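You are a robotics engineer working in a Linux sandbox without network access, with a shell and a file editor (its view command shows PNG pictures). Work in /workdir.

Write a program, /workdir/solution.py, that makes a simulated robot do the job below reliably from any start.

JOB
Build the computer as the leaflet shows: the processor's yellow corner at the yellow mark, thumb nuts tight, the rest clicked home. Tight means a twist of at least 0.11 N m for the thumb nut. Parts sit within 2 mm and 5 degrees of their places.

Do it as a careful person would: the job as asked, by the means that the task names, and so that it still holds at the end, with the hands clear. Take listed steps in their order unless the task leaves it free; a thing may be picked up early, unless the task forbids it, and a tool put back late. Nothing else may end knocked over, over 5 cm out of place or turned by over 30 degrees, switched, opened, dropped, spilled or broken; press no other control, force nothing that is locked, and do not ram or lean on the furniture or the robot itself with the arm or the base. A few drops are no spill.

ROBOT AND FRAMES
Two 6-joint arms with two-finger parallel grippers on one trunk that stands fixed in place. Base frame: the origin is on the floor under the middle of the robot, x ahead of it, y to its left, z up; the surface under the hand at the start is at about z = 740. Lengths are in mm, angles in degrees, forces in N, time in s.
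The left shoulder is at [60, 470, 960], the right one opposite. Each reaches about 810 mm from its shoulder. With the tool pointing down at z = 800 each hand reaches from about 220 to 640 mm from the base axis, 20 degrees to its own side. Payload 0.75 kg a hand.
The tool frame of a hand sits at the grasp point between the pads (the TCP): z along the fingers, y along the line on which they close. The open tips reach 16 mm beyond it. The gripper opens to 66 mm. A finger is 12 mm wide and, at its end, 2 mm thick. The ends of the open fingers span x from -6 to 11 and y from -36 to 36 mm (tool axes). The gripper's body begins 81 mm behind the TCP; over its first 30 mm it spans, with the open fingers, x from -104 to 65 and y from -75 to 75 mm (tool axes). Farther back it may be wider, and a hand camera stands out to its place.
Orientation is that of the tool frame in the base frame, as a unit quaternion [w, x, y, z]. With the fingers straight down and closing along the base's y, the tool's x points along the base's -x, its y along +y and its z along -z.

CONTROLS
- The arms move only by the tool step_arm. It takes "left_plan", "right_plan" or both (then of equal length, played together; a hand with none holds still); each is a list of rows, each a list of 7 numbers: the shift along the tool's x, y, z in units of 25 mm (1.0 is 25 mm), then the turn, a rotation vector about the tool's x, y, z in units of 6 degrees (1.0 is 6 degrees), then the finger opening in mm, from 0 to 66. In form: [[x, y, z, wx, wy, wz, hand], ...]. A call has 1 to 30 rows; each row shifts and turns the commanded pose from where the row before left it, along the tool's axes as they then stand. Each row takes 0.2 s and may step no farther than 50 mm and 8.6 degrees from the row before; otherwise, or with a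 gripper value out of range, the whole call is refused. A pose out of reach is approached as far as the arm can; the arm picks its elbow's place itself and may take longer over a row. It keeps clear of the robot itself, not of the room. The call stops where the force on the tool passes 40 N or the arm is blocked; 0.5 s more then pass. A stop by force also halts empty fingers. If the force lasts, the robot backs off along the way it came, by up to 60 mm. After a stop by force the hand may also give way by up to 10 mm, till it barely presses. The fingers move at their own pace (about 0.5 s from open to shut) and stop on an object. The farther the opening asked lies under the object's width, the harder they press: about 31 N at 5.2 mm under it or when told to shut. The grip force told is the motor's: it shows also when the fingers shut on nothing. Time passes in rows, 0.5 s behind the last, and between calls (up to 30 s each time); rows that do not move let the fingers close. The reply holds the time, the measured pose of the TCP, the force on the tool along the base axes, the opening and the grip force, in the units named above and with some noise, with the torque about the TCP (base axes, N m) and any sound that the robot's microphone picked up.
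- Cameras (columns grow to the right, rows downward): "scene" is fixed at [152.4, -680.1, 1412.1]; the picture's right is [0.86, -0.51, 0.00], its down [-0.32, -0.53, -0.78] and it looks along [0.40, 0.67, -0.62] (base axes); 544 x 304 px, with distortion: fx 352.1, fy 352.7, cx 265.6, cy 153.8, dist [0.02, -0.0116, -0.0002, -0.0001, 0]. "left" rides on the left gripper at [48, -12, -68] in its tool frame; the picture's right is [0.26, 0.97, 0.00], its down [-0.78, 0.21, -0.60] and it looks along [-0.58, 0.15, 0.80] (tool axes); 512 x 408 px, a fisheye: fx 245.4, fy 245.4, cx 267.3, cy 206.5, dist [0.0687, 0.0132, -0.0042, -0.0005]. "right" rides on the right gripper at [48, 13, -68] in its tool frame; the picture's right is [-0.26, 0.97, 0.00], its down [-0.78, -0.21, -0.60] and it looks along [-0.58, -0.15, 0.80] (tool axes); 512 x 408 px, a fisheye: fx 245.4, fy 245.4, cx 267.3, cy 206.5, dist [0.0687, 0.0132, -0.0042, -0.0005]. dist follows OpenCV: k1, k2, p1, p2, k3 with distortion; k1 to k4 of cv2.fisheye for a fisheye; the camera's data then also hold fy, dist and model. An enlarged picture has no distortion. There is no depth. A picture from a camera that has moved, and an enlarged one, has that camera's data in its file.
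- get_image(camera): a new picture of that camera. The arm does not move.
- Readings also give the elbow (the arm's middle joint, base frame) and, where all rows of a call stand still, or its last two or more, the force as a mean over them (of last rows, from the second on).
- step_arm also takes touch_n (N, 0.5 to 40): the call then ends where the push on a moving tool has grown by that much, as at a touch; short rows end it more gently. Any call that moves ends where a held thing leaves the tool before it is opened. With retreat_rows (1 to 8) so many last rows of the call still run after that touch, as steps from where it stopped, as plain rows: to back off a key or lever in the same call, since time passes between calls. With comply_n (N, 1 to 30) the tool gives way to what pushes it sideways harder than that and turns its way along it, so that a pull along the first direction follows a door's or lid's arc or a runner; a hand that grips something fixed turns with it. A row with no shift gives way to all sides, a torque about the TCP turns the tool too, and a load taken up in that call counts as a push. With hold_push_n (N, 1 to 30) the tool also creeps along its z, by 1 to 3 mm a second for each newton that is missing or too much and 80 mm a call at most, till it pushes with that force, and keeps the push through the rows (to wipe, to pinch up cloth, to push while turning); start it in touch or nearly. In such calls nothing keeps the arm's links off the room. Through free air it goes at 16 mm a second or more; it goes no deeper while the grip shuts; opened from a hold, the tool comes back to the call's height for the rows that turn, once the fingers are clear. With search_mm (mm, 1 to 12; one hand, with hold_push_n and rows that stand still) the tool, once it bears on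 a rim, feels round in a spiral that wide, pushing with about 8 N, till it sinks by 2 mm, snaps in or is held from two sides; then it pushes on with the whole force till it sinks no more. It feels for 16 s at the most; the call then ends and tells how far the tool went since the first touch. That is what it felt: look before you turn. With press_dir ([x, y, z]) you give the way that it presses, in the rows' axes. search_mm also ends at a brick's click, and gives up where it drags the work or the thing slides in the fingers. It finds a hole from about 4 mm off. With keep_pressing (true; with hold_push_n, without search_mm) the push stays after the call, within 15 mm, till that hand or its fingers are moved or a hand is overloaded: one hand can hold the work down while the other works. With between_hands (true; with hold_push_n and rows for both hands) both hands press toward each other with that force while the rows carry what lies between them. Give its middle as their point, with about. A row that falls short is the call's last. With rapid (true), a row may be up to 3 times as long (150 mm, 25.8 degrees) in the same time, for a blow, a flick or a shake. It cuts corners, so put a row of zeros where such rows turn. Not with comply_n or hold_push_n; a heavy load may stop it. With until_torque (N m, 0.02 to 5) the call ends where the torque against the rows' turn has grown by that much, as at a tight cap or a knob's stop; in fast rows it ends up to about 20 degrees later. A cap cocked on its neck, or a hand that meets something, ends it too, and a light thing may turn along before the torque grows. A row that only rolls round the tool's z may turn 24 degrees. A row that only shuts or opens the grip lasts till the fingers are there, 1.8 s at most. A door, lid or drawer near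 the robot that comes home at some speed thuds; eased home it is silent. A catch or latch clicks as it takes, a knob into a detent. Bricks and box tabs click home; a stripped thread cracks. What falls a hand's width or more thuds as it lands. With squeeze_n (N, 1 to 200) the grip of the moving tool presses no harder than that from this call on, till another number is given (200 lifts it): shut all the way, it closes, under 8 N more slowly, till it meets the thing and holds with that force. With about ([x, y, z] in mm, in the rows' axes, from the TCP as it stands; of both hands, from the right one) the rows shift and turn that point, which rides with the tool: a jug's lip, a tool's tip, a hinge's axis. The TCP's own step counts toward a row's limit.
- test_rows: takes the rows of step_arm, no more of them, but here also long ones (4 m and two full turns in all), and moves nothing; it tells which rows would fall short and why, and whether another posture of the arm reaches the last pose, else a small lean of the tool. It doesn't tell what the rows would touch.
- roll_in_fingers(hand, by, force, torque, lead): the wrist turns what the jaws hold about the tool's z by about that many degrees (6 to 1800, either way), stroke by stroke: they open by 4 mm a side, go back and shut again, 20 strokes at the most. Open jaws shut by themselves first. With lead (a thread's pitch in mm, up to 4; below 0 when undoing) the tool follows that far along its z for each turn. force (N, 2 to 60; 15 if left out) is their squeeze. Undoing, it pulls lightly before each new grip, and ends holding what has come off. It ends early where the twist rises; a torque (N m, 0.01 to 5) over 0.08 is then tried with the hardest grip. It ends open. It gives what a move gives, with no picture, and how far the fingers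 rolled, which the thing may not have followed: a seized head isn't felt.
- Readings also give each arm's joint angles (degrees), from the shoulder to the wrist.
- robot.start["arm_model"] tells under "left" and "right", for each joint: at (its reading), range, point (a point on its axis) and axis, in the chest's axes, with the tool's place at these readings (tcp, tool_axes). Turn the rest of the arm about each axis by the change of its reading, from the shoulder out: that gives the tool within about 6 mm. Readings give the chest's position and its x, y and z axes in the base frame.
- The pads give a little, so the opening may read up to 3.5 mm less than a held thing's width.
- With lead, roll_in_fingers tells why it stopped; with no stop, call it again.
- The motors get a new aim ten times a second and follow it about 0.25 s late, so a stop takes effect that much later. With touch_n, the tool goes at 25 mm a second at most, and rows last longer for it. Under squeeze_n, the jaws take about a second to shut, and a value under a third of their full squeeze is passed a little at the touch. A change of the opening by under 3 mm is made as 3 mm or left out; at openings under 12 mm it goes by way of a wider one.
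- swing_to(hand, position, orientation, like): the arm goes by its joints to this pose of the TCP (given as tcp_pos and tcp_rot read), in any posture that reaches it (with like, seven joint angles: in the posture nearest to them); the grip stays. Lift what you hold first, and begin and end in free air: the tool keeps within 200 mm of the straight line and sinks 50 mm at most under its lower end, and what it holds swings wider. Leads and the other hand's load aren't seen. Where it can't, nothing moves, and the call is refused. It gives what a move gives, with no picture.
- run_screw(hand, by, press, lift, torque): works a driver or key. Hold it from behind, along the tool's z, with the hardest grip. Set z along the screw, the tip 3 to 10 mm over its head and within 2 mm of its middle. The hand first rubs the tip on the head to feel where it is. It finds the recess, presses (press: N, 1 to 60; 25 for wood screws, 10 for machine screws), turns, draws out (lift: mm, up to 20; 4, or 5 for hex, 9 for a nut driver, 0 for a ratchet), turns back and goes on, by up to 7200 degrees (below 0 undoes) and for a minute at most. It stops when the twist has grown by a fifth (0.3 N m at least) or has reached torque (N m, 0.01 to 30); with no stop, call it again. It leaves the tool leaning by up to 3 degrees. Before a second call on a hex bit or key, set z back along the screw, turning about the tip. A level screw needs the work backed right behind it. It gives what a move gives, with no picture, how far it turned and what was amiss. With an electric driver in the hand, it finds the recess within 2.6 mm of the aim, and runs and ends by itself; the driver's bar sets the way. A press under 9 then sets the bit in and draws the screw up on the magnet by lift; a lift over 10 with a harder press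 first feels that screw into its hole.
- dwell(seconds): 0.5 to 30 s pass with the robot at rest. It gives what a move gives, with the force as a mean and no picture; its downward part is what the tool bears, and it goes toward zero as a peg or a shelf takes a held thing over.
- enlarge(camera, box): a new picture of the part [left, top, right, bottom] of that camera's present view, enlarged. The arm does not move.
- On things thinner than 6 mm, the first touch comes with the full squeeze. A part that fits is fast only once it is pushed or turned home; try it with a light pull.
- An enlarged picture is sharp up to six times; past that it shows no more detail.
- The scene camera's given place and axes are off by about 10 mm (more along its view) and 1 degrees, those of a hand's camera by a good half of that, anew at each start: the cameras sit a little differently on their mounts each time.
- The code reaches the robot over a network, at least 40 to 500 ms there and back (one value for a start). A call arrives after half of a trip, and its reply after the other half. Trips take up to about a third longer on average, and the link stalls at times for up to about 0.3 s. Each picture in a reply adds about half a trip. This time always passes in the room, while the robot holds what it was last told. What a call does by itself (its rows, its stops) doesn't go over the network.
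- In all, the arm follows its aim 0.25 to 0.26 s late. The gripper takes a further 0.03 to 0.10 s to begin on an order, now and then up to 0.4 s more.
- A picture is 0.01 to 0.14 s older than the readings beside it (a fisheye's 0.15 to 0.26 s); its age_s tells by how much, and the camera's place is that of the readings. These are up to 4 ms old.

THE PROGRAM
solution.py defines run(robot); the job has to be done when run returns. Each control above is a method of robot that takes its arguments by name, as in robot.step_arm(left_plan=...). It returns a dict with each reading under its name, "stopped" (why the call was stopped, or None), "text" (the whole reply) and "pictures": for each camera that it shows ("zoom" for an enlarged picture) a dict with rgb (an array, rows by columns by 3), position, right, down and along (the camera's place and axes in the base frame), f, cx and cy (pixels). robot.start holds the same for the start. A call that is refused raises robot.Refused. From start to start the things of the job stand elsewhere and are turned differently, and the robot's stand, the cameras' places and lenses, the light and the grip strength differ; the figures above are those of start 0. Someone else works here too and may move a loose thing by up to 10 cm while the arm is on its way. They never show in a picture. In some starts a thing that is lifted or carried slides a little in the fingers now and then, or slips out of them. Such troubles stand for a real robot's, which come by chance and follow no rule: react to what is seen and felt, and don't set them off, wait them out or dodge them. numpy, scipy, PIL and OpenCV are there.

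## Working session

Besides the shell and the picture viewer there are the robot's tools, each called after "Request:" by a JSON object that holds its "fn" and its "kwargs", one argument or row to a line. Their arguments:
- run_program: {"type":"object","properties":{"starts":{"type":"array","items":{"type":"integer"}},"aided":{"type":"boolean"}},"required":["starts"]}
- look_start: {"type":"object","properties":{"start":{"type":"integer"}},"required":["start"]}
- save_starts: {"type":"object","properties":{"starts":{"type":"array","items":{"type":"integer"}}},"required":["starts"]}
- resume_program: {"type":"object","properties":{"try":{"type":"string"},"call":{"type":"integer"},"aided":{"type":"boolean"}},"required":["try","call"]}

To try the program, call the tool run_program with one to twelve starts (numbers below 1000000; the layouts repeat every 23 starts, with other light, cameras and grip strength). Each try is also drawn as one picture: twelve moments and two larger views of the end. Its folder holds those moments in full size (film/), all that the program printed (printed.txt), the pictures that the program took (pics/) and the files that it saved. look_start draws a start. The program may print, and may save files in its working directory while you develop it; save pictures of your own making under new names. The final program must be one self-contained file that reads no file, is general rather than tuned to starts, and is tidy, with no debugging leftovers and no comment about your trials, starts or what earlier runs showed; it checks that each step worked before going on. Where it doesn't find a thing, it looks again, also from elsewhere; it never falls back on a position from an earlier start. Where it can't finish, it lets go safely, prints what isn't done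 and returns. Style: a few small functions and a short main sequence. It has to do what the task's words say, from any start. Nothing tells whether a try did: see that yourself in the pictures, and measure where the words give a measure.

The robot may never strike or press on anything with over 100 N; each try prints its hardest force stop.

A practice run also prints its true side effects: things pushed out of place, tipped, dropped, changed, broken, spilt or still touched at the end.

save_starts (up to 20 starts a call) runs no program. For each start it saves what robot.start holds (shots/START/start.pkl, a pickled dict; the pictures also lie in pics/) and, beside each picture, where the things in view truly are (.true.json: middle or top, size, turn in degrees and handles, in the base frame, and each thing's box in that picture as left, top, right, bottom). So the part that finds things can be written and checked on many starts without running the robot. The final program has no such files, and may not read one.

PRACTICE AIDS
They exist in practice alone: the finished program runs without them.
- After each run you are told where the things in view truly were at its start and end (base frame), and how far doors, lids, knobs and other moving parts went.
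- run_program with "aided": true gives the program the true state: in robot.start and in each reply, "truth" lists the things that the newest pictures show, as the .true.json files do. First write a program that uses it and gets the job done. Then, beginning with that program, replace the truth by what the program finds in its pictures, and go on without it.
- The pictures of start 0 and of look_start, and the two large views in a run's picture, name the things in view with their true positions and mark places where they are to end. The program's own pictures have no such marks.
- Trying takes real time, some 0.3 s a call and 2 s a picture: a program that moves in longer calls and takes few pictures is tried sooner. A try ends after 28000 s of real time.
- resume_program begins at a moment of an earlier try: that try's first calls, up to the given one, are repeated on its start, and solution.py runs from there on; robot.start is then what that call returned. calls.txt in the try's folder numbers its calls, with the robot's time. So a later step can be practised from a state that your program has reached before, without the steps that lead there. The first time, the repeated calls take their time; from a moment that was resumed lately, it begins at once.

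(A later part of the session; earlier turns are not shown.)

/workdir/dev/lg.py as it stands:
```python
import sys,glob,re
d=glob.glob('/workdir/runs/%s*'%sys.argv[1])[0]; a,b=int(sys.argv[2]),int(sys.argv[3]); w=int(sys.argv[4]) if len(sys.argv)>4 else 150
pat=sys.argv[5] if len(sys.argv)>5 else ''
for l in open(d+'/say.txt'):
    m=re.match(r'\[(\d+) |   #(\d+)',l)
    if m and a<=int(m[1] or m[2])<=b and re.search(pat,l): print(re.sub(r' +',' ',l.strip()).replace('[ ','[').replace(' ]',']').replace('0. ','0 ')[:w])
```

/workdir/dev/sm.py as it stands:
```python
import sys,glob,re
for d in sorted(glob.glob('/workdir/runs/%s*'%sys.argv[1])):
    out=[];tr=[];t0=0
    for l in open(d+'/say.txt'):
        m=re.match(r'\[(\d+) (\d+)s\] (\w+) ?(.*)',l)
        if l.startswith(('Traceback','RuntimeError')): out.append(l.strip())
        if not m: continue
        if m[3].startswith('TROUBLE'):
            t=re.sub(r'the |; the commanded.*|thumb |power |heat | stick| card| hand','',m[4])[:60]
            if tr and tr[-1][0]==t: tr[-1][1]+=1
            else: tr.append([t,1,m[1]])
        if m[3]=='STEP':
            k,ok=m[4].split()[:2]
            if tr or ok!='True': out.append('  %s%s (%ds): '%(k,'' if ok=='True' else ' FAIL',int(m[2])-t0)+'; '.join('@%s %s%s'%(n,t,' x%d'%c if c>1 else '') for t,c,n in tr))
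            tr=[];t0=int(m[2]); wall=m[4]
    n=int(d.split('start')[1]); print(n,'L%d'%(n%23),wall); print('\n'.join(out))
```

Request:
{"fn": "run_program", "kwargs": {
  "starts": [415,416,417,419,421,422,424,428,430,431,432,434]
}}

```text
start 415: the program ran to its end; ended at 3379 s after 1808 calls; force stops 0; side effects: none; picture: runs/055_start415/film.png
truly, at the start (base frame, mm): green motherboard middle [550.0, 270.0, 775.0], turned -90.0 degrees; processor middle [385.0, 190.0, 760.0], turned -90.0 degrees; copper cooler middle [385.0, 310.0, 766.0], turned -90.0 degrees; thumb nut middle [380.0, 115.0, 769.0], turned -90.0 degrees; thumb nut middle [407.0, 62.0, 756.0], turned -94.0 degrees; thumb nut middle [316.0, -3.0, 753.0], turned -134.0 degrees; thumb nut middle [380.0, -41.0, 769.0], turned -90.0 degrees; cooler fan middle [380.0, -110.0, 755.0], turned -90.0 degrees; purple heat sink middle [365.0, -205.0, 755.0], turned -90.0 degrees; memory stick middle [590.0, -215.0, 768.0], turned -90.0 degrees; memory stick middle [590.0, -260.0, 768.0], turned -90.0 degrees; graphics card middle [480.0, -337.0, 787.0], turned -90.0 degrees; sound card middle [415.0, -341.0, 780.0], turned -90.0 degrees; teal drive middle [610.0, -320.0, 798.0], turned -90.0 degrees; teal drive middle [610.0, -380.0, 798.0], turned -90.0 degrees; green power button middle [360.0, -310.0, 761.0], turned -90.0 degrees
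truly, at the end (base frame, mm): green motherboard middle [535.0, -12.0, 781.0], turned -90.0 degrees; copper cooler middle [577.0, -1.0, 793.0], turned -89.0 degrees; thumb nut middle [625.0, 78.0, 789.0], turned -163.0 degrees; thumb nut middle [577.0, 52.0, 804.0], turned 130.0 degrees; thumb nut middle [577.0, -52.0, 804.0], turned -174.0 degrees; thumb nut middle [446.0, -102.0, 789.0], turned -124.0 degrees; cooler fan middle [577.0, -1.0, 814.0], turned 0.0 degrees; purple heat sink middle [519.0, 13.0, 777.0], turned -90.0 degrees; memory stick middle [565.0, -78.0, 788.0], turned -90.0 degrees; memory stick middle [565.0, -100.0, 788.0], turned -90.0 degrees; graphics card middle [483.0, 1.0, 808.0], turned -90.0 degrees; sound card middle [447.0, 28.0, 801.0], turned -90.0 degrees; teal drive middle [586.0, -144.0, 808.0], turned -90.0 degrees; teal drive middle [586.0, -178.0, 808.0], turned -90.0 degrees; green power button middle [461.0, -162.0, 773.0], turned -91.0 degrees
failed steps []

start 416: the program ran to its end; ended at 3755 s after 1815 calls; force stops 0; side effects: none; picture: runs/055_start416/film.png
truly, at the start (base frame, mm): green motherboard middle [600.0, 270.0, 775.0], turned -90.0 degrees; processor middle [435.0, 190.0, 760.0], turned -90.0 degrees; copper cooler middle [435.0, 310.0, 766.0], turned -90.0 degrees; thumb nut middle [361.0, 140.0, 752.0], turned 160.0 degrees; thumb nut middle [383.0, 51.0, 756.0], turned 145.0 degrees; thumb nut middle [362.0, -21.0, 752.0], turned 158.0 degrees; thumb nut middle [385.0, -82.0, 756.0], turned 16.0 degrees; cooler fan middle [430.0, -110.0, 755.0], turned -90.0 degrees; purple heat sink middle [385.0, -400.0, 755.0], turned -117.0 degrees; memory stick middle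 [640.0, -215.0, 768.0], turned -90.0 degrees; memory stick middle [640.0, -260.0, 768.0], turned -90.0 degrees; graphics card middle [530.0, -338.0, 787.0], turned -90.0 degrees; sound card middle [465.0, -341.0, 780.0], turned -90.0 degrees; teal drive middle [660.0, -320.0, 798.0], turned -90.0 degrees; teal drive middle [660.0, -380.0, 798.0], turned -90.0 degrees; green power button middle [410.0, -310.0, 761.0], turned -90.0 degrees
truly, at the end (base frame, mm): green motherboard middle [565.0, -1.0, 781.0], turned -83.0 degrees; copper cooler middle [606.0, 16.0, 793.0], turned -83.0 degrees; thumb nut middle [600.0, 67.0, 804.0], turned 135.0 degrees; thumb nut middle [485.0, -101.0, 789.0], turned 144.0 degrees; thumb nut middle [643.0, 99.0, 789.0], turned 121.0 degrees; thumb nut middle [612.0, -36.0, 804.0], turned 127.0 degrees; cooler fan middle [606.0, 16.0, 814.0], turned -174.0 degrees; purple heat sink middle [546.0, 22.0, 777.0], turned -83.0 degrees; memory stick middle [603.0, -63.0, 788.0], turned -83.0 degrees; memory stick middle [605.0, -85.0, 788.0], turned -84.0 degrees; graphics card middle [512.0, 6.0, 808.0], turned -84.0 degrees; sound card middle [473.0, 29.0, 801.0], turned -84.0 degrees; teal drive middle [629.0, -126.0, 808.0], turned -83.0 degrees; teal drive middle [633.0, -160.0, 808.0], turned -84.0 degrees; green power button middle [507.0, -158.0, 773.0], turned -84.0 degrees
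failed steps []

start 417: the program ran to its end; ended at 3484 s after 1815 calls; force stops 0; side effects: none; picture: runs/055_start417/film.png
truly, at the start (base frame, mm): green motherboard middle [550.0, 270.0, 775.0], turned -90.0 degrees; processor middle [385.0, 190.0, 760.0], turned -90.0 degrees; copper cooler middle [385.0, 310.0, 766.0], turned -90.0 degrees; thumb nut middle [298.0, 126.0, 748.0], turned 175.0 degrees; thumb nut middle [326.0, 43.0, 756.0], turned -133.0 degrees; thumb nut middle [301.0, -6.0, 748.0], turned 174.0 degrees; thumb nut middle [317.0, -83.0, 753.0], turned -160.0 degrees; cooler fan middle [380.0, -110.0, 755.0], turned -90.0 degrees; purple heat sink middle [365.0, -205.0, 755.0], turned -90.0 degrees; memory stick middle [590.0, -215.0, 768.0], turned -90.0 degrees; memory stick middle [590.0, -260.0, 768.0], turned -90.0 degrees; graphics card middle [480.0, -338.0, 787.0], turned -90.0 degrees; sound card middle [415.0, -341.0, 780.0], turned -90.0 degrees; teal drive middle [610.0, -320.0, 798.0], turned -90.0 degrees; teal drive middle [610.0, -380.0, 798.0], turned -90.0 degrees; green power button middle [360.0, -310.0, 761.0], turned -90.0 degrees
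truly, at the end (base frame, mm): green motherboard middle [538.0, -13.0, 781.0], turned -90.0 degrees; copper cooler middle [580.0, 0.0, 793.0], turned -89.0 degrees; thumb nut middle [449.0, -103.0, 789.0], turned 147.0 degrees; thumb nut middle [628.0, 78.0, 789.0], turned 72.0 degrees; thumb nut middle [580.0, 51.0, 804.0], turned 109.0 degrees; thumb nut middle [581.0, -53.0, 804.0], turned -175.0 degrees; cooler fan middle [580.0, 0.0, 814.0], turned 0.0 degrees; purple heat sink middle [522.0, 12.0, 777.0], turned -90.0 degrees; memory stick middle [569.0, -79.0, 788.0], turned -90.0 degrees; memory stick middle [569.0, -101.0, 788.0], turned -90.0 degrees; graphics card middle [486.0, 0.0, 808.0], turned -90.0 degrees; sound card middle [450.0, 27.0, 801.0], turned -89.0 degrees; teal drive middle [590.0, -144.0, 808.0], turned -90.0 degrees; teal drive middle [590.0, -178.0, 808.0], turned -90.0 degrees; green power button middle [465.0, -163.0, 773.0], turned -90.0 degrees
failed steps []

start 419: the program ran to its end; ended at 3348 s after 1773 calls; force stops 0; side effects: none; picture: runs/055_start419/film.png
truly, at the start (base frame, mm): green motherboard middle [550.0, 220.0, 775.0], turned -90.0 degrees; processor middle [385.0, 140.0, 760.0], turned -90.0 degrees; copper cooler middle [385.0, 260.0, 766.0], turned -90.0 degrees; thumb nut middle [316.0, 96.0, 753.0], turned 177.0 degrees; thumb nut middle [380.0, 13.0, 769.0], turned -90.0 degrees; thumb nut middle [380.0, -39.0, 769.0], turned -90.0 degrees; thumb nut middle [380.0, -91.0, 769.0], turned -90.0 degrees; cooler fan middle [380.0, -160.0, 755.0], turned -90.0 degrees; purple heat sink middle [335.0, -440.0, 755.0], turned -43.0 degrees; memory stick middle [590.0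, -265.0, 768.0], turned -90.0 degrees; memory stick middle [590.0, -310.0, 768.0], turned -90.0 degrees; graphics card middle [480.0, -388.0, 787.0], turned -90.0 degrees; sound card middle [415.0, -391.0, 780.0], turned -90.0 degrees; teal drive middle [610.0, -370.0, 798.0], turned -90.0 degrees; teal drive middle [610.0, -430.0, 798.0], turned -90.0 degrees; green power button middle [444.0, -287.0, 761.0], turned -3.0 degrees
truly, at the end (base frame, mm): green motherboard middle [526.0, 9.0, 781.0], turned -80.0 degrees; copper cooler middle [565.0, 28.0, 793.0], turned 100.0 degrees; thumb nut middle [557.0, 79.0, 804.0], turned 21.0 degrees; thumb nut middle [599.0, 113.0, 789.0], turned -129.0 degrees; thumb nut middle [575.0, -23.0, 804.0], turned -151.0 degrees; thumb nut middle [453.0, -96.0, 789.0], turned -124.0 degrees; cooler fan middle [565.0, 28.0, 814.0], turned -80.0 degrees; purple heat sink middle [506.0, 30.0, 777.0], turned 100.0 degrees; memory stick middle [567.0, -51.0, 788.0], turned -80.0 degrees; memory stick middle [571.0, -73.0, 788.0], turned -80.0 degrees; graphics card middle [473.0, 13.0, 808.0], turned -80.0 degrees; sound card middle [433.0, 33.0, 801.0], turned -80.0 degrees; teal drive middle [598.0, -112.0, 808.0], turned -80.0 degrees; teal drive middle [604.0, -146.0, 808.0], turned -80.0 degrees; green power button middle [479.0, -152.0, 773.0], turned 143.0 degrees
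failed steps []

start 421: the program ran to its end; ended at 3490 s after 1901 calls; force stops 0; side effects: none; picture: runs/055_start421/film.png
truly, at the start (base frame, mm): green motherboard middle [600.0, 220.0, 775.0], turned -90.0 degrees; processor middle [435.0, 140.0, 760.0], turned -90.0 degrees; copper cooler middle [435.0, 260.0, 766.0], turned -90.0 degrees; thumb nut middle [340.0, 75.0, 748.0], turned -114.0 degrees; thumb nut middle [399.0, 12.0, 756.0], turned 172.0 degrees; thumb nut middle [347.0, -19.0, 748.0], turned -172.0 degrees; thumb nut middle [354.0, -112.0, 748.0], turned 145.0 degrees; cooler fan middle [430.0, -160.0, 755.0], turned -90.0 degrees; purple heat sink middle [415.0, -255.0, 755.0], turned -90.0 degrees; memory stick middle [640.0, -265.0, 768.0], turned -90.0 degrees; memory stick middle [640.0, -310.0, 768.0], turned -90.0 degrees; graphics card middle [530.0, -388.0, 787.0], turned -90.0 degrees; sound card middle [465.0, -391.0, 780.0], turned -90.0 degrees; teal drive middle [660.0, -370.0, 798.0], turned -90.0 degrees; teal drive middle [660.0, -430.0, 798.0], turned -90.0 degrees; green power button middle [410.0, -360.0, 761.0], turned -90.0 degrees
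truly, at the end (base frame, mm): green motherboard middle [566.0, -27.0, 781.0], turned -70.0 degrees; copper cooler middle [601.0, 0.0, 793.0], turned -70.0 degrees; thumb nut middle [619.0, 88.0, 789.0], turned -71.0 degrees; thumb nut middle [583.0, 48.0, 804.0], turned 56.0 degrees; thumb nut middle [512.0, -143.0, 789.0], turned 138.0 degrees; thumb nut middle [619.0, -50.0, 804.0], turned 141.0 degrees; cooler fan middle [601.0, 0.0, 814.0], turned -70.0 degrees; purple heat sink middle [542.0, -9.0, 777.0], turned 110.0 degrees; memory stick middle [616.0, -78.0, 788.0], turned -70.0 degrees; memory stick middle [624.0, -99.0, 788.0], turned -70.0 degrees; graphics card middle [512.0, -32.0, 808.0], turned -70.0 degrees; sound card middle [469.0, -19.0, 801.0], turned -70.0 degrees; teal drive middle [658.0, -134.0, 808.0], turned -70.0 degrees; teal drive middle [669.0, -166.0, 808.0], turned -70.0 degrees; green power button middle [546.0, -194.0, 773.0], turned -70.0 degrees
failed steps []

start 422: the program ran to its end; ended at 4735 s after 2310 calls; force stops 0; side effects: pc drive1 on the floor; picture: runs/055_start422/film.png
truly, at the start (base frame, mm): green motherboard middle [550.0, 320.0, 775.0], turned -90.0 degrees; processor middle [385.0, 240.0, 760.0], turned -90.0 degrees; copper cooler middle [385.0, 360.0, 766.0], turned -90.0 degrees; thumb nut middle [315.0, 224.0, 753.0], turned -169.0 degrees; thumb nut middle [356.0, 88.0, 756.0], turned -92.0 degrees; thumb nut middle [302.0, 49.0, 748.0], turned 172.0 degrees; thumb nut middle [318.0, -31.0, 753.0], turned -174.0 degrees; cooler fan middle [380.0, -60.0, 755.0], turned -90.0 degrees; purple heat sink middle [313.0, -120.0, 752.0], turned -90.0 degrees; memory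 stick middle [590.0, -165.0, 768.0], turned -90.0 degrees; memory stick middle [590.0, -210.0, 768.0], turned -90.0 degrees; graphics card middle [480.0, -288.0, 787.0], turned -90.0 degrees; sound card middle [415.0, -291.0, 780.0], turned -90.0 degrees; teal drive middle [610.0, -270.0, 798.0], turned -90.0 degrees; teal drive middle [610.0, -330.0, 798.0], turned -90.0 degrees; green power button middle [360.0, -260.0, 761.0], turned -90.0 degrees
truly, at the end (base frame, mm): green motherboard middle [520.0, 47.0, 781.0], turned -90.0 degrees; copper cooler middle [562.0, 59.0, 793.0], turned -89.0 degrees; thumb nut middle [610.0, 137.0, 789.0], turned 105.0 degrees; thumb nut middle [430.0, -43.0, 789.0], turned 116.0 degrees; thumb nut middle [562.0, 7.0, 804.0], turned 96.0 degrees; thumb nut middle [562.0, 111.0, 804.0], turned 20.0 degrees; cooler fan middle [562.0, 59.0, 814.0], turned 0.0 degrees; purple heat sink middle [504.0, 72.0, 777.0], turned -90.0 degrees; memory stick middle [550.0, -19.0, 788.0], turned -90.0 degrees; memory stick middle [550.0, -41.0, 788.0], turned -90.0 degrees; graphics card middle [468.0, 60.0, 808.0], turned -90.0 degrees; sound card middle [432.0, 88.0, 801.0], turned -90.0 degrees; teal drive middle [570.0, -85.0, 808.0], turned -90.0 degrees; teal drive middle [151.0, -202.0, 3.0], turned -10.0 degrees; green power button middle [445.0, -103.0, 773.0], turned -90.0 degrees
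failed steps [15]

start 424: the program ran to its end; ended at 3218 s after 1643 calls; force stops 0; side effects: none; picture: runs/055_start424/film.png
truly, at the start (base frame, mm): green motherboard middle [550.0, 270.0, 775.0], turned -90.0 degrees; processor middle [385.0, 190.0, 760.0], turned -90.0 degrees; copper cooler middle [385.0, 310.0, 766.0], turned -90.0 degrees; thumb nut middle [380.0, 115.0, 769.0], turned -90.0 degrees; thumb nut middle [380.0, 63.0, 769.0], turned -90.0 degrees; thumb nut middle [380.0, 11.0, 769.0], turned -90.0 degrees; thumb nut middle [317.0, -58.0, 753.0], turned -153.0 degrees; cooler fan middle [380.0, -110.0, 755.0], turned -90.0 degrees; purple heat sink middle [349.0, -421.0, 755.0], turned 174.0 degrees; memory stick middle [590.0, -215.0, 768.0], turned -90.0 degrees; memory stick middle [590.0, -260.0, 768.0], turned -90.0 degrees; graphics card middle [480.0, -338.0, 787.0], turned -90.0 degrees; sound card middle [415.0, -341.0, 780.0], turned -90.0 degrees; teal drive middle [610.0, -320.0, 798.0], turned -90.0 degrees; teal drive middle [610.0, -380.0, 798.0], turned -90.0 degrees; green power button middle [428.0, -241.0, 761.0], turned -86.0 degrees
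truly, at the end (base frame, mm): green motherboard middle [544.0, -17.0, 781.0], turned -90.0 degrees; copper cooler middle [586.0, -5.0, 793.0], turned -89.0 degrees; thumb nut middle [633.0, 73.0, 789.0], turned -157.0 degrees; thumb nut middle [586.0, -57.0, 804.0], turned -171.0 degrees; thumb nut middle [455.0, -108.0, 789.0], turned -155.0 degrees; thumb nut middle [586.0, 47.0, 804.0], turned 18.0 degrees; cooler fan middle [586.0, -5.0, 814.0], turned -89.0 degrees; purple heat sink middle [528.0, 7.0, 777.0], turned -90.0 degrees; memory stick middle [574.0, -83.0, 788.0], turned -90.0 degrees; memory stick middle [575.0, -105.0, 788.0], turned -90.0 degrees; graphics card middle [492.0, -4.0, 808.0], turned -90.0 degrees; sound card middle [456.0, 23.0, 801.0], turned -90.0 degrees; teal drive middle [595.0, -149.0, 808.0], turned -90.0 degrees; teal drive middle [595.0, -183.0, 808.0], turned -90.0 degrees; green power button middle [470.0, -168.0, 773.0], turned -165.0 degrees
failed steps []

start 428: the program ran to its end; ended at 3982 s after 1781 calls; force stops 0; side effects: none; picture: runs/055_start428/film.png
truly, at the start (base frame, mm): green motherboard middle [550.0, 270.0, 775.0], turned -90.0 degrees; processor middle [385.0, 190.0, 760.0], turned -90.0 degrees; copper cooler middle [360.0, 367.0, 766.0], turned 175.0 degrees; thumb nut middle [309.0, 158.0, 752.0], turned 179.0 degrees; thumb nut middle [380.0, 63.0, 769.0], turned -90.0 degrees; thumb nut middle [306.0, 43.0, 748.0], turned -176.0 degrees; thumb nut middle [380.0, -41.0, 769.0], turned -90.0 degrees; cooler fan middle [380.0, -110.0, 755.0], turned -90.0 degrees; purple heat sink middle [311.0, -243.0, 751.0], turned 89.0 degrees; memory stick middle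 [590.0, -215.0, 768.0], turned -90.0 degrees; memory stick middle [590.0, -260.0, 768.0], turned -90.0 degrees; graphics card middle [480.0, -337.0, 787.0], turned -90.0 degrees; sound card middle [415.0, -341.0, 780.0], turned -90.0 degrees; teal drive middle [610.0, -320.0, 798.0], turned -90.0 degrees; teal drive middle [610.0, -380.0, 798.0], turned -90.0 degrees; green power button middle [360.0, -310.0, 761.0], turned -90.0 degrees
truly, at the end (base frame, mm): green motherboard middle [511.0, 6.0, 781.0], turned -89.0 degrees; processor middle [553.0, 19.0, 772.0], turned -89.0 degrees; copper cooler middle [553.0, 20.0, 793.0], turned -88.0 degrees; thumb nut middle [552.0, 71.0, 804.0], turned 64.0 degrees; thumb nut middle [600.0, 98.0, 789.0], turned -172.0 degrees; thumb nut middle [554.0, -33.0, 804.0], turned 54.0 degrees; thumb nut middle [424.0, -86.0, 789.0], turned -141.0 degrees; cooler fan middle [553.0, 20.0, 814.0], turned 1.0 degrees; purple heat sink middle [495.0, 31.0, 777.0], turned 92.0 degrees; memory stick middle [543.0, -59.0, 788.0], turned -89.0 degrees; memory stick middle [543.0, -81.0, 788.0], turned -89.0 degrees; graphics card middle [459.0, 18.0, 808.0], turned -89.0 degrees; sound card middle [422.0, 45.0, 801.0], turned -89.0 degrees; teal drive middle [564.0, -125.0, 808.0], turned -89.0 degrees; teal drive middle [565.0, -159.0, 808.0], turned -89.0 degrees; green power button middle [440.0, -146.0, 773.0], turned -89.0 degrees
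failed steps []

start 430: the program ran to its end; ended at 3856 s after 1784 calls; force stops 0; side effects: none; picture: runs/055_start430/film.png
truly, at the start (base frame, mm): green motherboard middle [550.0, 220.0, 775.0], turned -90.0 degrees; processor middle [385.0, 140.0, 760.0], turned -90.0 degrees; copper cooler middle [385.0, 260.0, 766.0], turned -90.0 degrees; thumb nut middle [311.0, 72.0, 753.0], turned -173.0 degrees; thumb nut middle [330.0, 10.0, 756.0], turned -130.0 degrees; thumb nut middle [380.0, -39.0, 769.0], turned -90.0 degrees; thumb nut middle [309.0, -77.0, 752.0], turned -176.0 degrees; cooler fan middle [380.0, -160.0, 755.0], turned -90.0 degrees; purple heat sink middle [331.0, -448.0, 755.0], turned -27.0 degrees; memory stick middle [590.0, -265.0, 768.0], turned -90.0 degrees; memory stick middle [590.0, -310.0, 768.0], turned -90.0 degrees; graphics card middle [480.0, -388.0, 787.0], turned -90.0 degrees; sound card middle [415.0, -391.0, 780.0], turned -90.0 degrees; teal drive middle [610.0, -370.0, 798.0], turned -90.0 degrees; teal drive middle [610.0, -430.0, 798.0], turned -90.0 degrees; green power button middle [360.0, -360.0, 761.0], turned -90.0 degrees
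truly, at the end (base frame, mm): green motherboard middle [516.0, -36.0, 781.0], turned -78.0 degrees; copper cooler middle [554.0, -15.0, 793.0], turned -78.0 degrees; thumb nut middle [584.0, 71.0, 789.0], turned 99.0 degrees; thumb nut middle [565.0, -66.0, 804.0], turned 82.0 degrees; thumb nut middle [446.0, -143.0, 789.0], turned -136.0 degrees; thumb nut middle [543.0, 36.0, 804.0], turned 66.0 degrees; cooler fan middle [554.0, -15.0, 814.0], turned -78.0 degrees; purple heat sink middle [495.0, -15.0, 777.0], turned 102.0 degrees; memory stick middle [564.0, -116.0, 788.0], turned -78.0 degrees; memory stick middle [559.0, -94.0, 788.0], turned -78.0 degrees; graphics card middle [462.0, -34.0, 808.0], turned -78.0 degrees; sound card middle [421.0, -15.0, 801.0], turned -78.0 degrees; teal drive middle [599.0, -187.0, 808.0], turned -77.0 degrees; teal drive middle [592.0, -154.0, 808.0], turned -77.0 degrees; green power button middle [474.0, -198.0, 773.0], turned -78.0 degrees
failed steps []

start 431: the program ran to its end; ended at 4382 s after 1962 calls; force stops 0; side effects: none; picture: runs/055_start431/film.png
truly, at the start (base frame, mm): green motherboard middle [550.0, 170.0, 775.0], turned -90.0 degrees; processor middle [385.0, 90.0, 760.0], turned -90.0 degrees; copper cooler middle [385.0, 210.0, 766.0], turned -90.0 degrees; thumb nut middle [308.0, 24.0, 748.0], turned -145.0 degrees; thumb nut middle [293.0, -19.0, 747.0], turned 93.0 degrees; thumb nut middle [380.0, -89.0, 769.0], turned -90.0 degrees; thumb nut middle [302.0, -119.0, 751.0], turned 156.0 degrees; cooler fan middle [357.0, -498.0, 755.0], turned 98.0 degrees; purple heat sink middle [365.0, -305.0, 755.0], turned -90.0 degrees; memory stick middle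 [590.0, -315.0, 768.0], turned -90.0 degrees; memory stick middle [590.0, -360.0, 768.0], turned -90.0 degrees; graphics card middle [480.0, -437.0, 787.0], turned -90.0 degrees; sound card middle [415.0, -441.0, 780.0], turned -90.0 degrees; teal drive middle [610.0, -420.0, 798.0], turned -90.0 degrees; teal drive middle [610.0, -480.0, 798.0], turned -90.0 degrees; green power button middle [360.0, -410.0, 761.0], turned -90.0 degrees
truly, at the end (base frame, mm): green motherboard middle [519.0, -99.0, 781.0], turned -87.0 degrees; copper cooler middle [560.0, -84.0, 793.0], turned -87.0 degrees; thumb nut middle [557.0, -32.0, 804.0], turned 37.0 degrees; thumb nut middle [563.0, -136.0, 804.0], turned -44.0 degrees; thumb nut middle [433.0, -194.0, 789.0], turned -135.0 degrees; thumb nut middle [603.0, -5.0, 789.0], turned 168.0 degrees; cooler fan middle [560.0, -84.0, 814.0], turned -87.0 degrees; purple heat sink middle [501.0, -75.0, 777.0], turned -87.0 degrees; memory stick middle [552.0, -163.0, 788.0], turned -87.0 degrees; memory stick middle [553.0, -185.0, 788.0], turned -87.0 degrees; graphics card middle [466.0, -88.0, 808.0], turned -87.0 degrees; sound card middle [429.0, -63.0, 801.0], turned -87.0 degrees; teal drive middle [577.0, -262.0, 808.0], turned -87.0 degrees; teal drive middle [575.0, -228.0, 808.0], turned -87.0 degrees; green power button middle [451.0, -253.0, 773.0], turned -87.0 degrees; computer frame middle [520.0, -139.0, 764.0], turned -87.0 degrees
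failed steps []

start 432: the program ran to its end; ended at 3130 s after 1718 calls; force stops 0; side effects: none; picture: runs/055_start432/film.png
truly, at the start (base frame, mm): green motherboard middle [550.0, 320.0, 775.0], turned -90.0 degrees; processor middle [385.0, 240.0, 760.0], turned -90.0 degrees; copper cooler middle [385.0, 360.0, 766.0], turned -90.0 degrees; thumb nut middle [316.0, 205.0, 752.0], turned 123.0 degrees; thumb nut middle [350.0, 115.0, 756.0], turned 109.0 degrees; thumb nut middle [309.0, 64.0, 751.0], turned -127.0 degrees; thumb nut middle [310.0, 5.0, 752.0], turned 152.0 degrees; cooler fan middle [380.0, -60.0, 755.0], turned -90.0 degrees; purple heat sink middle [365.0, -155.0, 755.0], turned -90.0 degrees; memory stick middle [590.0, -165.0, 768.0], turned -90.0 degrees; memory stick middle [590.0, -210.0, 768.0], turned -90.0 degrees; graphics card middle [480.0, -287.0, 787.0], turned -90.0 degrees; sound card middle [415.0, -291.0, 780.0], turned -90.0 degrees; teal drive middle [610.0, -270.0, 798.0], turned -90.0 degrees; teal drive middle [610.0, -330.0, 798.0], turned -90.0 degrees; green power button middle [360.0, -260.0, 761.0], turned -90.0 degrees
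truly, at the end (base frame, mm): green motherboard middle [526.0, 39.0, 781.0], turned -82.0 degrees; copper cooler middle [566.0, 57.0, 793.0], turned -82.0 degrees; thumb nut middle [559.0, 108.0, 804.0], turned 57.0 degrees; thumb nut middle [573.0, 5.0, 804.0], turned 118.0 degrees; thumb nut middle [603.0, 140.0, 789.0], turned 151.0 degrees; thumb nut middle [449.0, -63.0, 789.0], turned 171.0 degrees; cooler fan middle [566.0, 57.0, 814.0], turned -82.0 degrees; purple heat sink middle [506.0, 61.0, 777.0], turned -83.0 degrees; memory stick middle [564.0, -23.0, 788.0], turned -82.0 degrees; memory stick middle [567.0, -44.0, 788.0], turned -82.0 degrees; graphics card middle [472.0, 45.0, 808.0], turned -82.0 degrees; sound card middle [433.0, 67.0, 801.0], turned -82.0 degrees; teal drive middle [598.0, -119.0, 808.0], turned -82.0 degrees; teal drive middle [594.0, -86.0, 808.0], turned -83.0 degrees; green power button middle [472.0, -121.0, 773.0], turned -83.0 degrees
failed steps []

start 434: the program ran to its end; ended at 3661 s after 1814 calls; force stops 0; side effects: none; picture: runs/055_start434/film.png
truly, at the start (base frame, mm): green motherboard middle [550.0, 270.0, 775.0], turned -90.0 degrees; processor middle [385.0, 190.0, 760.0], turned -90.0 degrees; copper cooler middle [365.0, 362.0, 766.0], turned 12.0 degrees; thumb nut middle [380.0, 115.0, 769.0], turned -90.0 degrees; thumb nut middle [403.0, 77.0, 756.0], turned 59.0 degrees; thumb nut middle [311.0, -18.0, 752.0], turned -146.0 degrees; thumb nut middle [297.0, -120.0, 748.0], turned 151.0 degrees; cooler fan middle [380.0, -110.0, 755.0], turned -90.0 degrees; purple heat sink middle [365.0, -205.0, 755.0], turned -90.0 degrees; memory stick middle [590.0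, -215.0, 768.0], turned -90.0 degrees; memory stick middle [590.0, -260.0, 768.0], turned -90.0 degrees; graphics card middle [480.0, -337.0, 787.0], turned -90.0 degrees; sound card middle [415.0, -341.0, 780.0], turned -90.0 degrees; teal drive middle [610.0, -320.0, 798.0], turned -90.0 degrees; teal drive middle [610.0, -380.0, 798.0], turned -90.0 degrees; green power button middle [360.0, -310.0, 761.0], turned -90.0 degrees
truly, at the end (base frame, mm): green motherboard middle [511.0, 17.0, 781.0], turned -90.0 degrees; copper cooler middle [553.0, 29.0, 793.0], turned 91.0 degrees; thumb nut middle [421.0, -73.0, 789.0], turned -150.0 degrees; thumb nut middle [601.0, 108.0, 789.0], turned -12.0 degrees; thumb nut middle [553.0, 81.0, 804.0], turned 63.0 degrees; thumb nut middle [553.0, -23.0, 804.0], turned -124.0 degrees; cooler fan middle [553.0, 29.0, 814.0], turned 1.0 degrees; purple heat sink middle [495.0, 42.0, 777.0], turned -90.0 degrees; memory stick middle [541.0, -49.0, 788.0], turned -90.0 degrees; memory stick middle [541.0, -71.0, 788.0], turned -90.0 degrees; graphics card middle [459.0, 30.0, 808.0], turned -90.0 degrees; sound card middle [423.0, 57.0, 801.0], turned -90.0 degrees; teal drive middle [561.0, -115.0, 808.0], turned -90.0 degrees; teal drive middle [561.0, -149.0, 808.0], turned -90.0 degrees; green power button middle [436.0, -133.0, 773.0], turned -91.0 degrees
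failed steps []
```

```bash
cd /workdir/dev; python sm.py 055 | cut -c1-220
```

```text
415 L1 15 True wall 3275 cpu 493
  4 (194s): @571 cooler is not where it was
416 L2 15 True wall 3671 cpu 583
  8 (245s): @1104 fan is not where it was
417 L3 15 True wall 3611 cpu 587
  7 (305s): @1035 sink slipped out of fingers
  12 (158s): @1493 graphics is not where it was
419 L5 15 True wall 3369 cpu 513
  4 (253s): @507 cooler is not where it was; @551 cooler slipped out of fingers
  12 (133s): @1464 graphics is not where it was
421 L7 15 True wall 3649 cpu 590
  5 (601s): @944 nut is not on its stud
422 L8 15 False wall 4327 cpu 739
  0 (461s): @110 motherboard slipped out of fingers
  6 (729s): @1000 nut is not on its stud
  7 (264s): @1111 sink slipped out of fingers
  12 (136s): @1559 graphics is not where it was
  15 FAIL (956s): @1990 drive has slid too far in fingers; @1998 drive slipped out of fingers; @2046 drive is not to be seen x7
424 L10 15 True wall 3297 cpu 499
  8 (152s): @1029 fan is not where it was
428 L14 15 True wall 3626 cpu 572
  6 (563s): @901 nut is not on its stud
430 L16 15 True wall 3578 cpu 538
  0 (421s): @111 motherboard slipped out of fingers
  2 (611s): @488 nut is not on its stud
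431 L17 15 True wall 3813 cpu 586
  2 (930s): @723 nut is not on its stud
  9 (223s): @1497 memory slipped out of fingers
432 L18 15 True wall 3249 cpu 498

434 L20 15 True wall 3632 cpu 543
```

View /workdir/runs/055_start422/film.png

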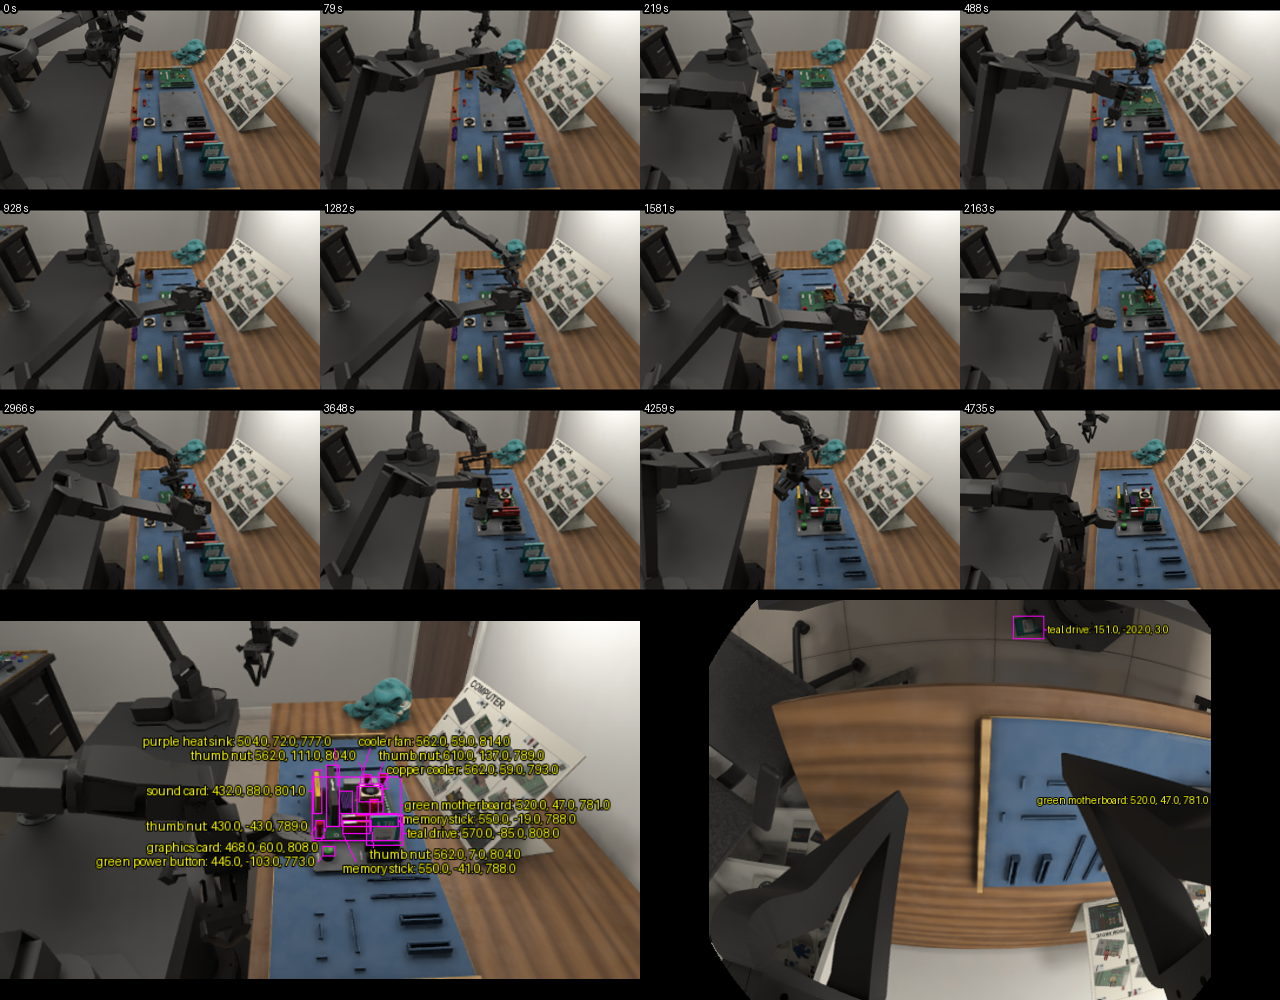

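```bash
cd /workdir/dev; python lg.py 055_start422 1965 2005 260; sed -n '1985,2002p' /workdir/runs/055_start422/calls.txt | cut -c1-300
```

```text
[1971 4046s] peck 11 [0.55 -0.41 18.23 0.59 -0.1 0.] [1.9 3.7 3.]
[1976 4050s] locate right 16 True 1.3 0.69 574 5.3
[1976 4050s] locate right 1 True 1.3 0.71 530 5.18
[1979 4053s] locate left 16 True 1.3 0.85 575 0.53
[1979 4053s] locate left 1 True 1.3 0.83 495 0.82
[1979 4053s] try 0 0.42 355 [-0.61 1.46 0.9 -0.39 -2.08 -0.39]
[1979 4053s] try 0 0.41 357 [-0.63 1.43 0.87 -0.22 -2.06 -0.43]
[1979 4053s] try -25 0.17 86 [0.16 0.92 -0.22 -1.23 2.16 -0.25]
[1979 4053s] try 25 0.27 244 [2.02 0.07 0.39 1.02 -19.35 -1.35]
[1979 4053s] try -50 0.22 89 [1.01 0.45 -8.44 -0.88 8.17 0.22]
[1979 4053s] try 50 0.11 97 [0.79 1. -0.94 0.02 1.09 -2.72]
[1979 4053s] try -75 0.18 92 [1.16 1.29 -4.94 -0.25 9.87 -0.83]
[1979 4053s] try 75 0.15 134 [1.26 2.4 -1.19 -0.84 0.39 0.19]
[1979 4053s] slide 0.43 350 0.43 [0 0 0 0 0 0.]
[1979 4053s] sight True [np.True_, np.True_] [0.2 -2.1 21.04 -0.85 -1.52 0.13] [-2.02 -0.1 -0.56 0.08 5.3 0.06]
[1984 4065s] settled [-1.19 -2.44 -5.3 -0.24 0.25 -0.02]
[1987 4066s] locate right 16 True 1.3 0.67 560 4.22
[1987 4066s] locate right 1 True 1.3 0.7 528 6.35
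[1990 4068s] locate left 16 True 1.3 0.83 568 0.41
[1990 4068s] locate left 1 True 1.3 0.83 499 0.64
[1990 4068s] try 0 0.45 464 [-0.29 0.27 0.21 1.97 -1.44 -0.16]
[1990 4068s] try 0 0.42 360 [-0.86 1.62 1.28 0.15 -2.18 -0.15]
[1990 4068s] try -25 0.14 71 [-0.26 1.05 -0.06 -0.79 2.25 -0.07]
[1990 4068s] try 25 0.26 233 [1.75 0 -0.25 0.76 -19.81 -2.32]
[1990 4068s] try -50 0.17 78 [2.17 0.2 -7.15 -2.38 10.55 -0.05]
[1990 4068s] try 50 0.08 81 [0.43 0.04 0.25 0.19 5.36 -0.89]
[1990 4068s] try -75 0.16 85 [4.3 1.27 -5.02 -1.27 2.39 -0.62]
[1990 4068s] try 75 0.15 133 [2.15 2.15 -2.97 -0.65 0.57 -0.24]
[1990 4068s] slide 0.43 445 0.43 [0 0 0 0 0 0.]
[1990 4068s] sight True [np.True_, np.True_] [-0.35 -1.59 21.45 0.84 -1.03 -0.29] [-1.99 -0.12 -0.44 -1.14 6.86 0.13]
[1990 4068s] TROUBLE the drive has slid too far in the fingers
[1995 4078s] locate right 17 True 1.3 0.69 687 1.76
[1995 4078s] locate right 17 True 1.3 0.62 1314 4.12
[1995 4078s] try 0 0.55 198 [-0.7 0.96 -13.41 1.65 3.3 -0.22]
[1995 4078s] try 0 0.25 83 [1.25 0.83 -1.92 -1.58 0.97 -0.02]
[1995 4078s] try -25 0.42 100 [0.87 0.51 -10.43 -2.42 19.02 0.86]
[1995 4078s] try 25 0.21 81 [1.17 1.76 -0.18 -0.95 3.25 -1.63]
[1995 4078s] try -50 0.12 19 [0.63 0.82 -5.87 -0.74 8.8 -0.05]
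[1995 4078s] try 50 0.21 82 [4. 1.21 1.84 0.34 1.59 -2.4]
[1995 4078s] try -75 0.28 63 [1.68 1.69 -2.83 -1.67 1.31 -0.69]
[1995 4078s] try 75 0.24 82 [0.44 1.98 -2.56 -0.98 13.04 -1.04]
[1995 4078s] slide 0.22 63 0.55 [-5.51 3.37 -13.45 1.65 3.3 -0.22]
[1995 4078s] travel left None 260.37 140.08 140.08
[1995 4078s] travel right drive 127.76 217.76 230.78
#1998 step_arm: heard: thud | stopped in row 12 (right hand): the held thing left the tool; the commanded pose is now the measured one
[1998 4091s] TROUBLE2 the drive slipped out of the fingers
#1999 swing_to: heard: thud, thud
[2000 4093s] travel right None 271.66 311.67 191.67
[2000 4093s] travel left None 262.67 229.84 229.84
1985 4066.1 s dwell
1986 4066.3 s enlarge
1987 4066.7 s get_image
1988 4068.5 s dwell
1989 4068.7 s enlarge
1990 4069.1 s get_image
1991 4076.1 s swing_to
1992 4077.0 s swing_to
1993 4078.3 s dwell
1994 4078.5 s enlarge
1995 4078.8 s get_image
1996 4087.1 s step_arm
1997 4088.1 s swing_to
1998 4091.3 s step_arm
1999 4092.3 s swing_to
2000 4093.2 s swing_to
2001 4096.1 s swing_to
2002 4100.6 s step_arm
```

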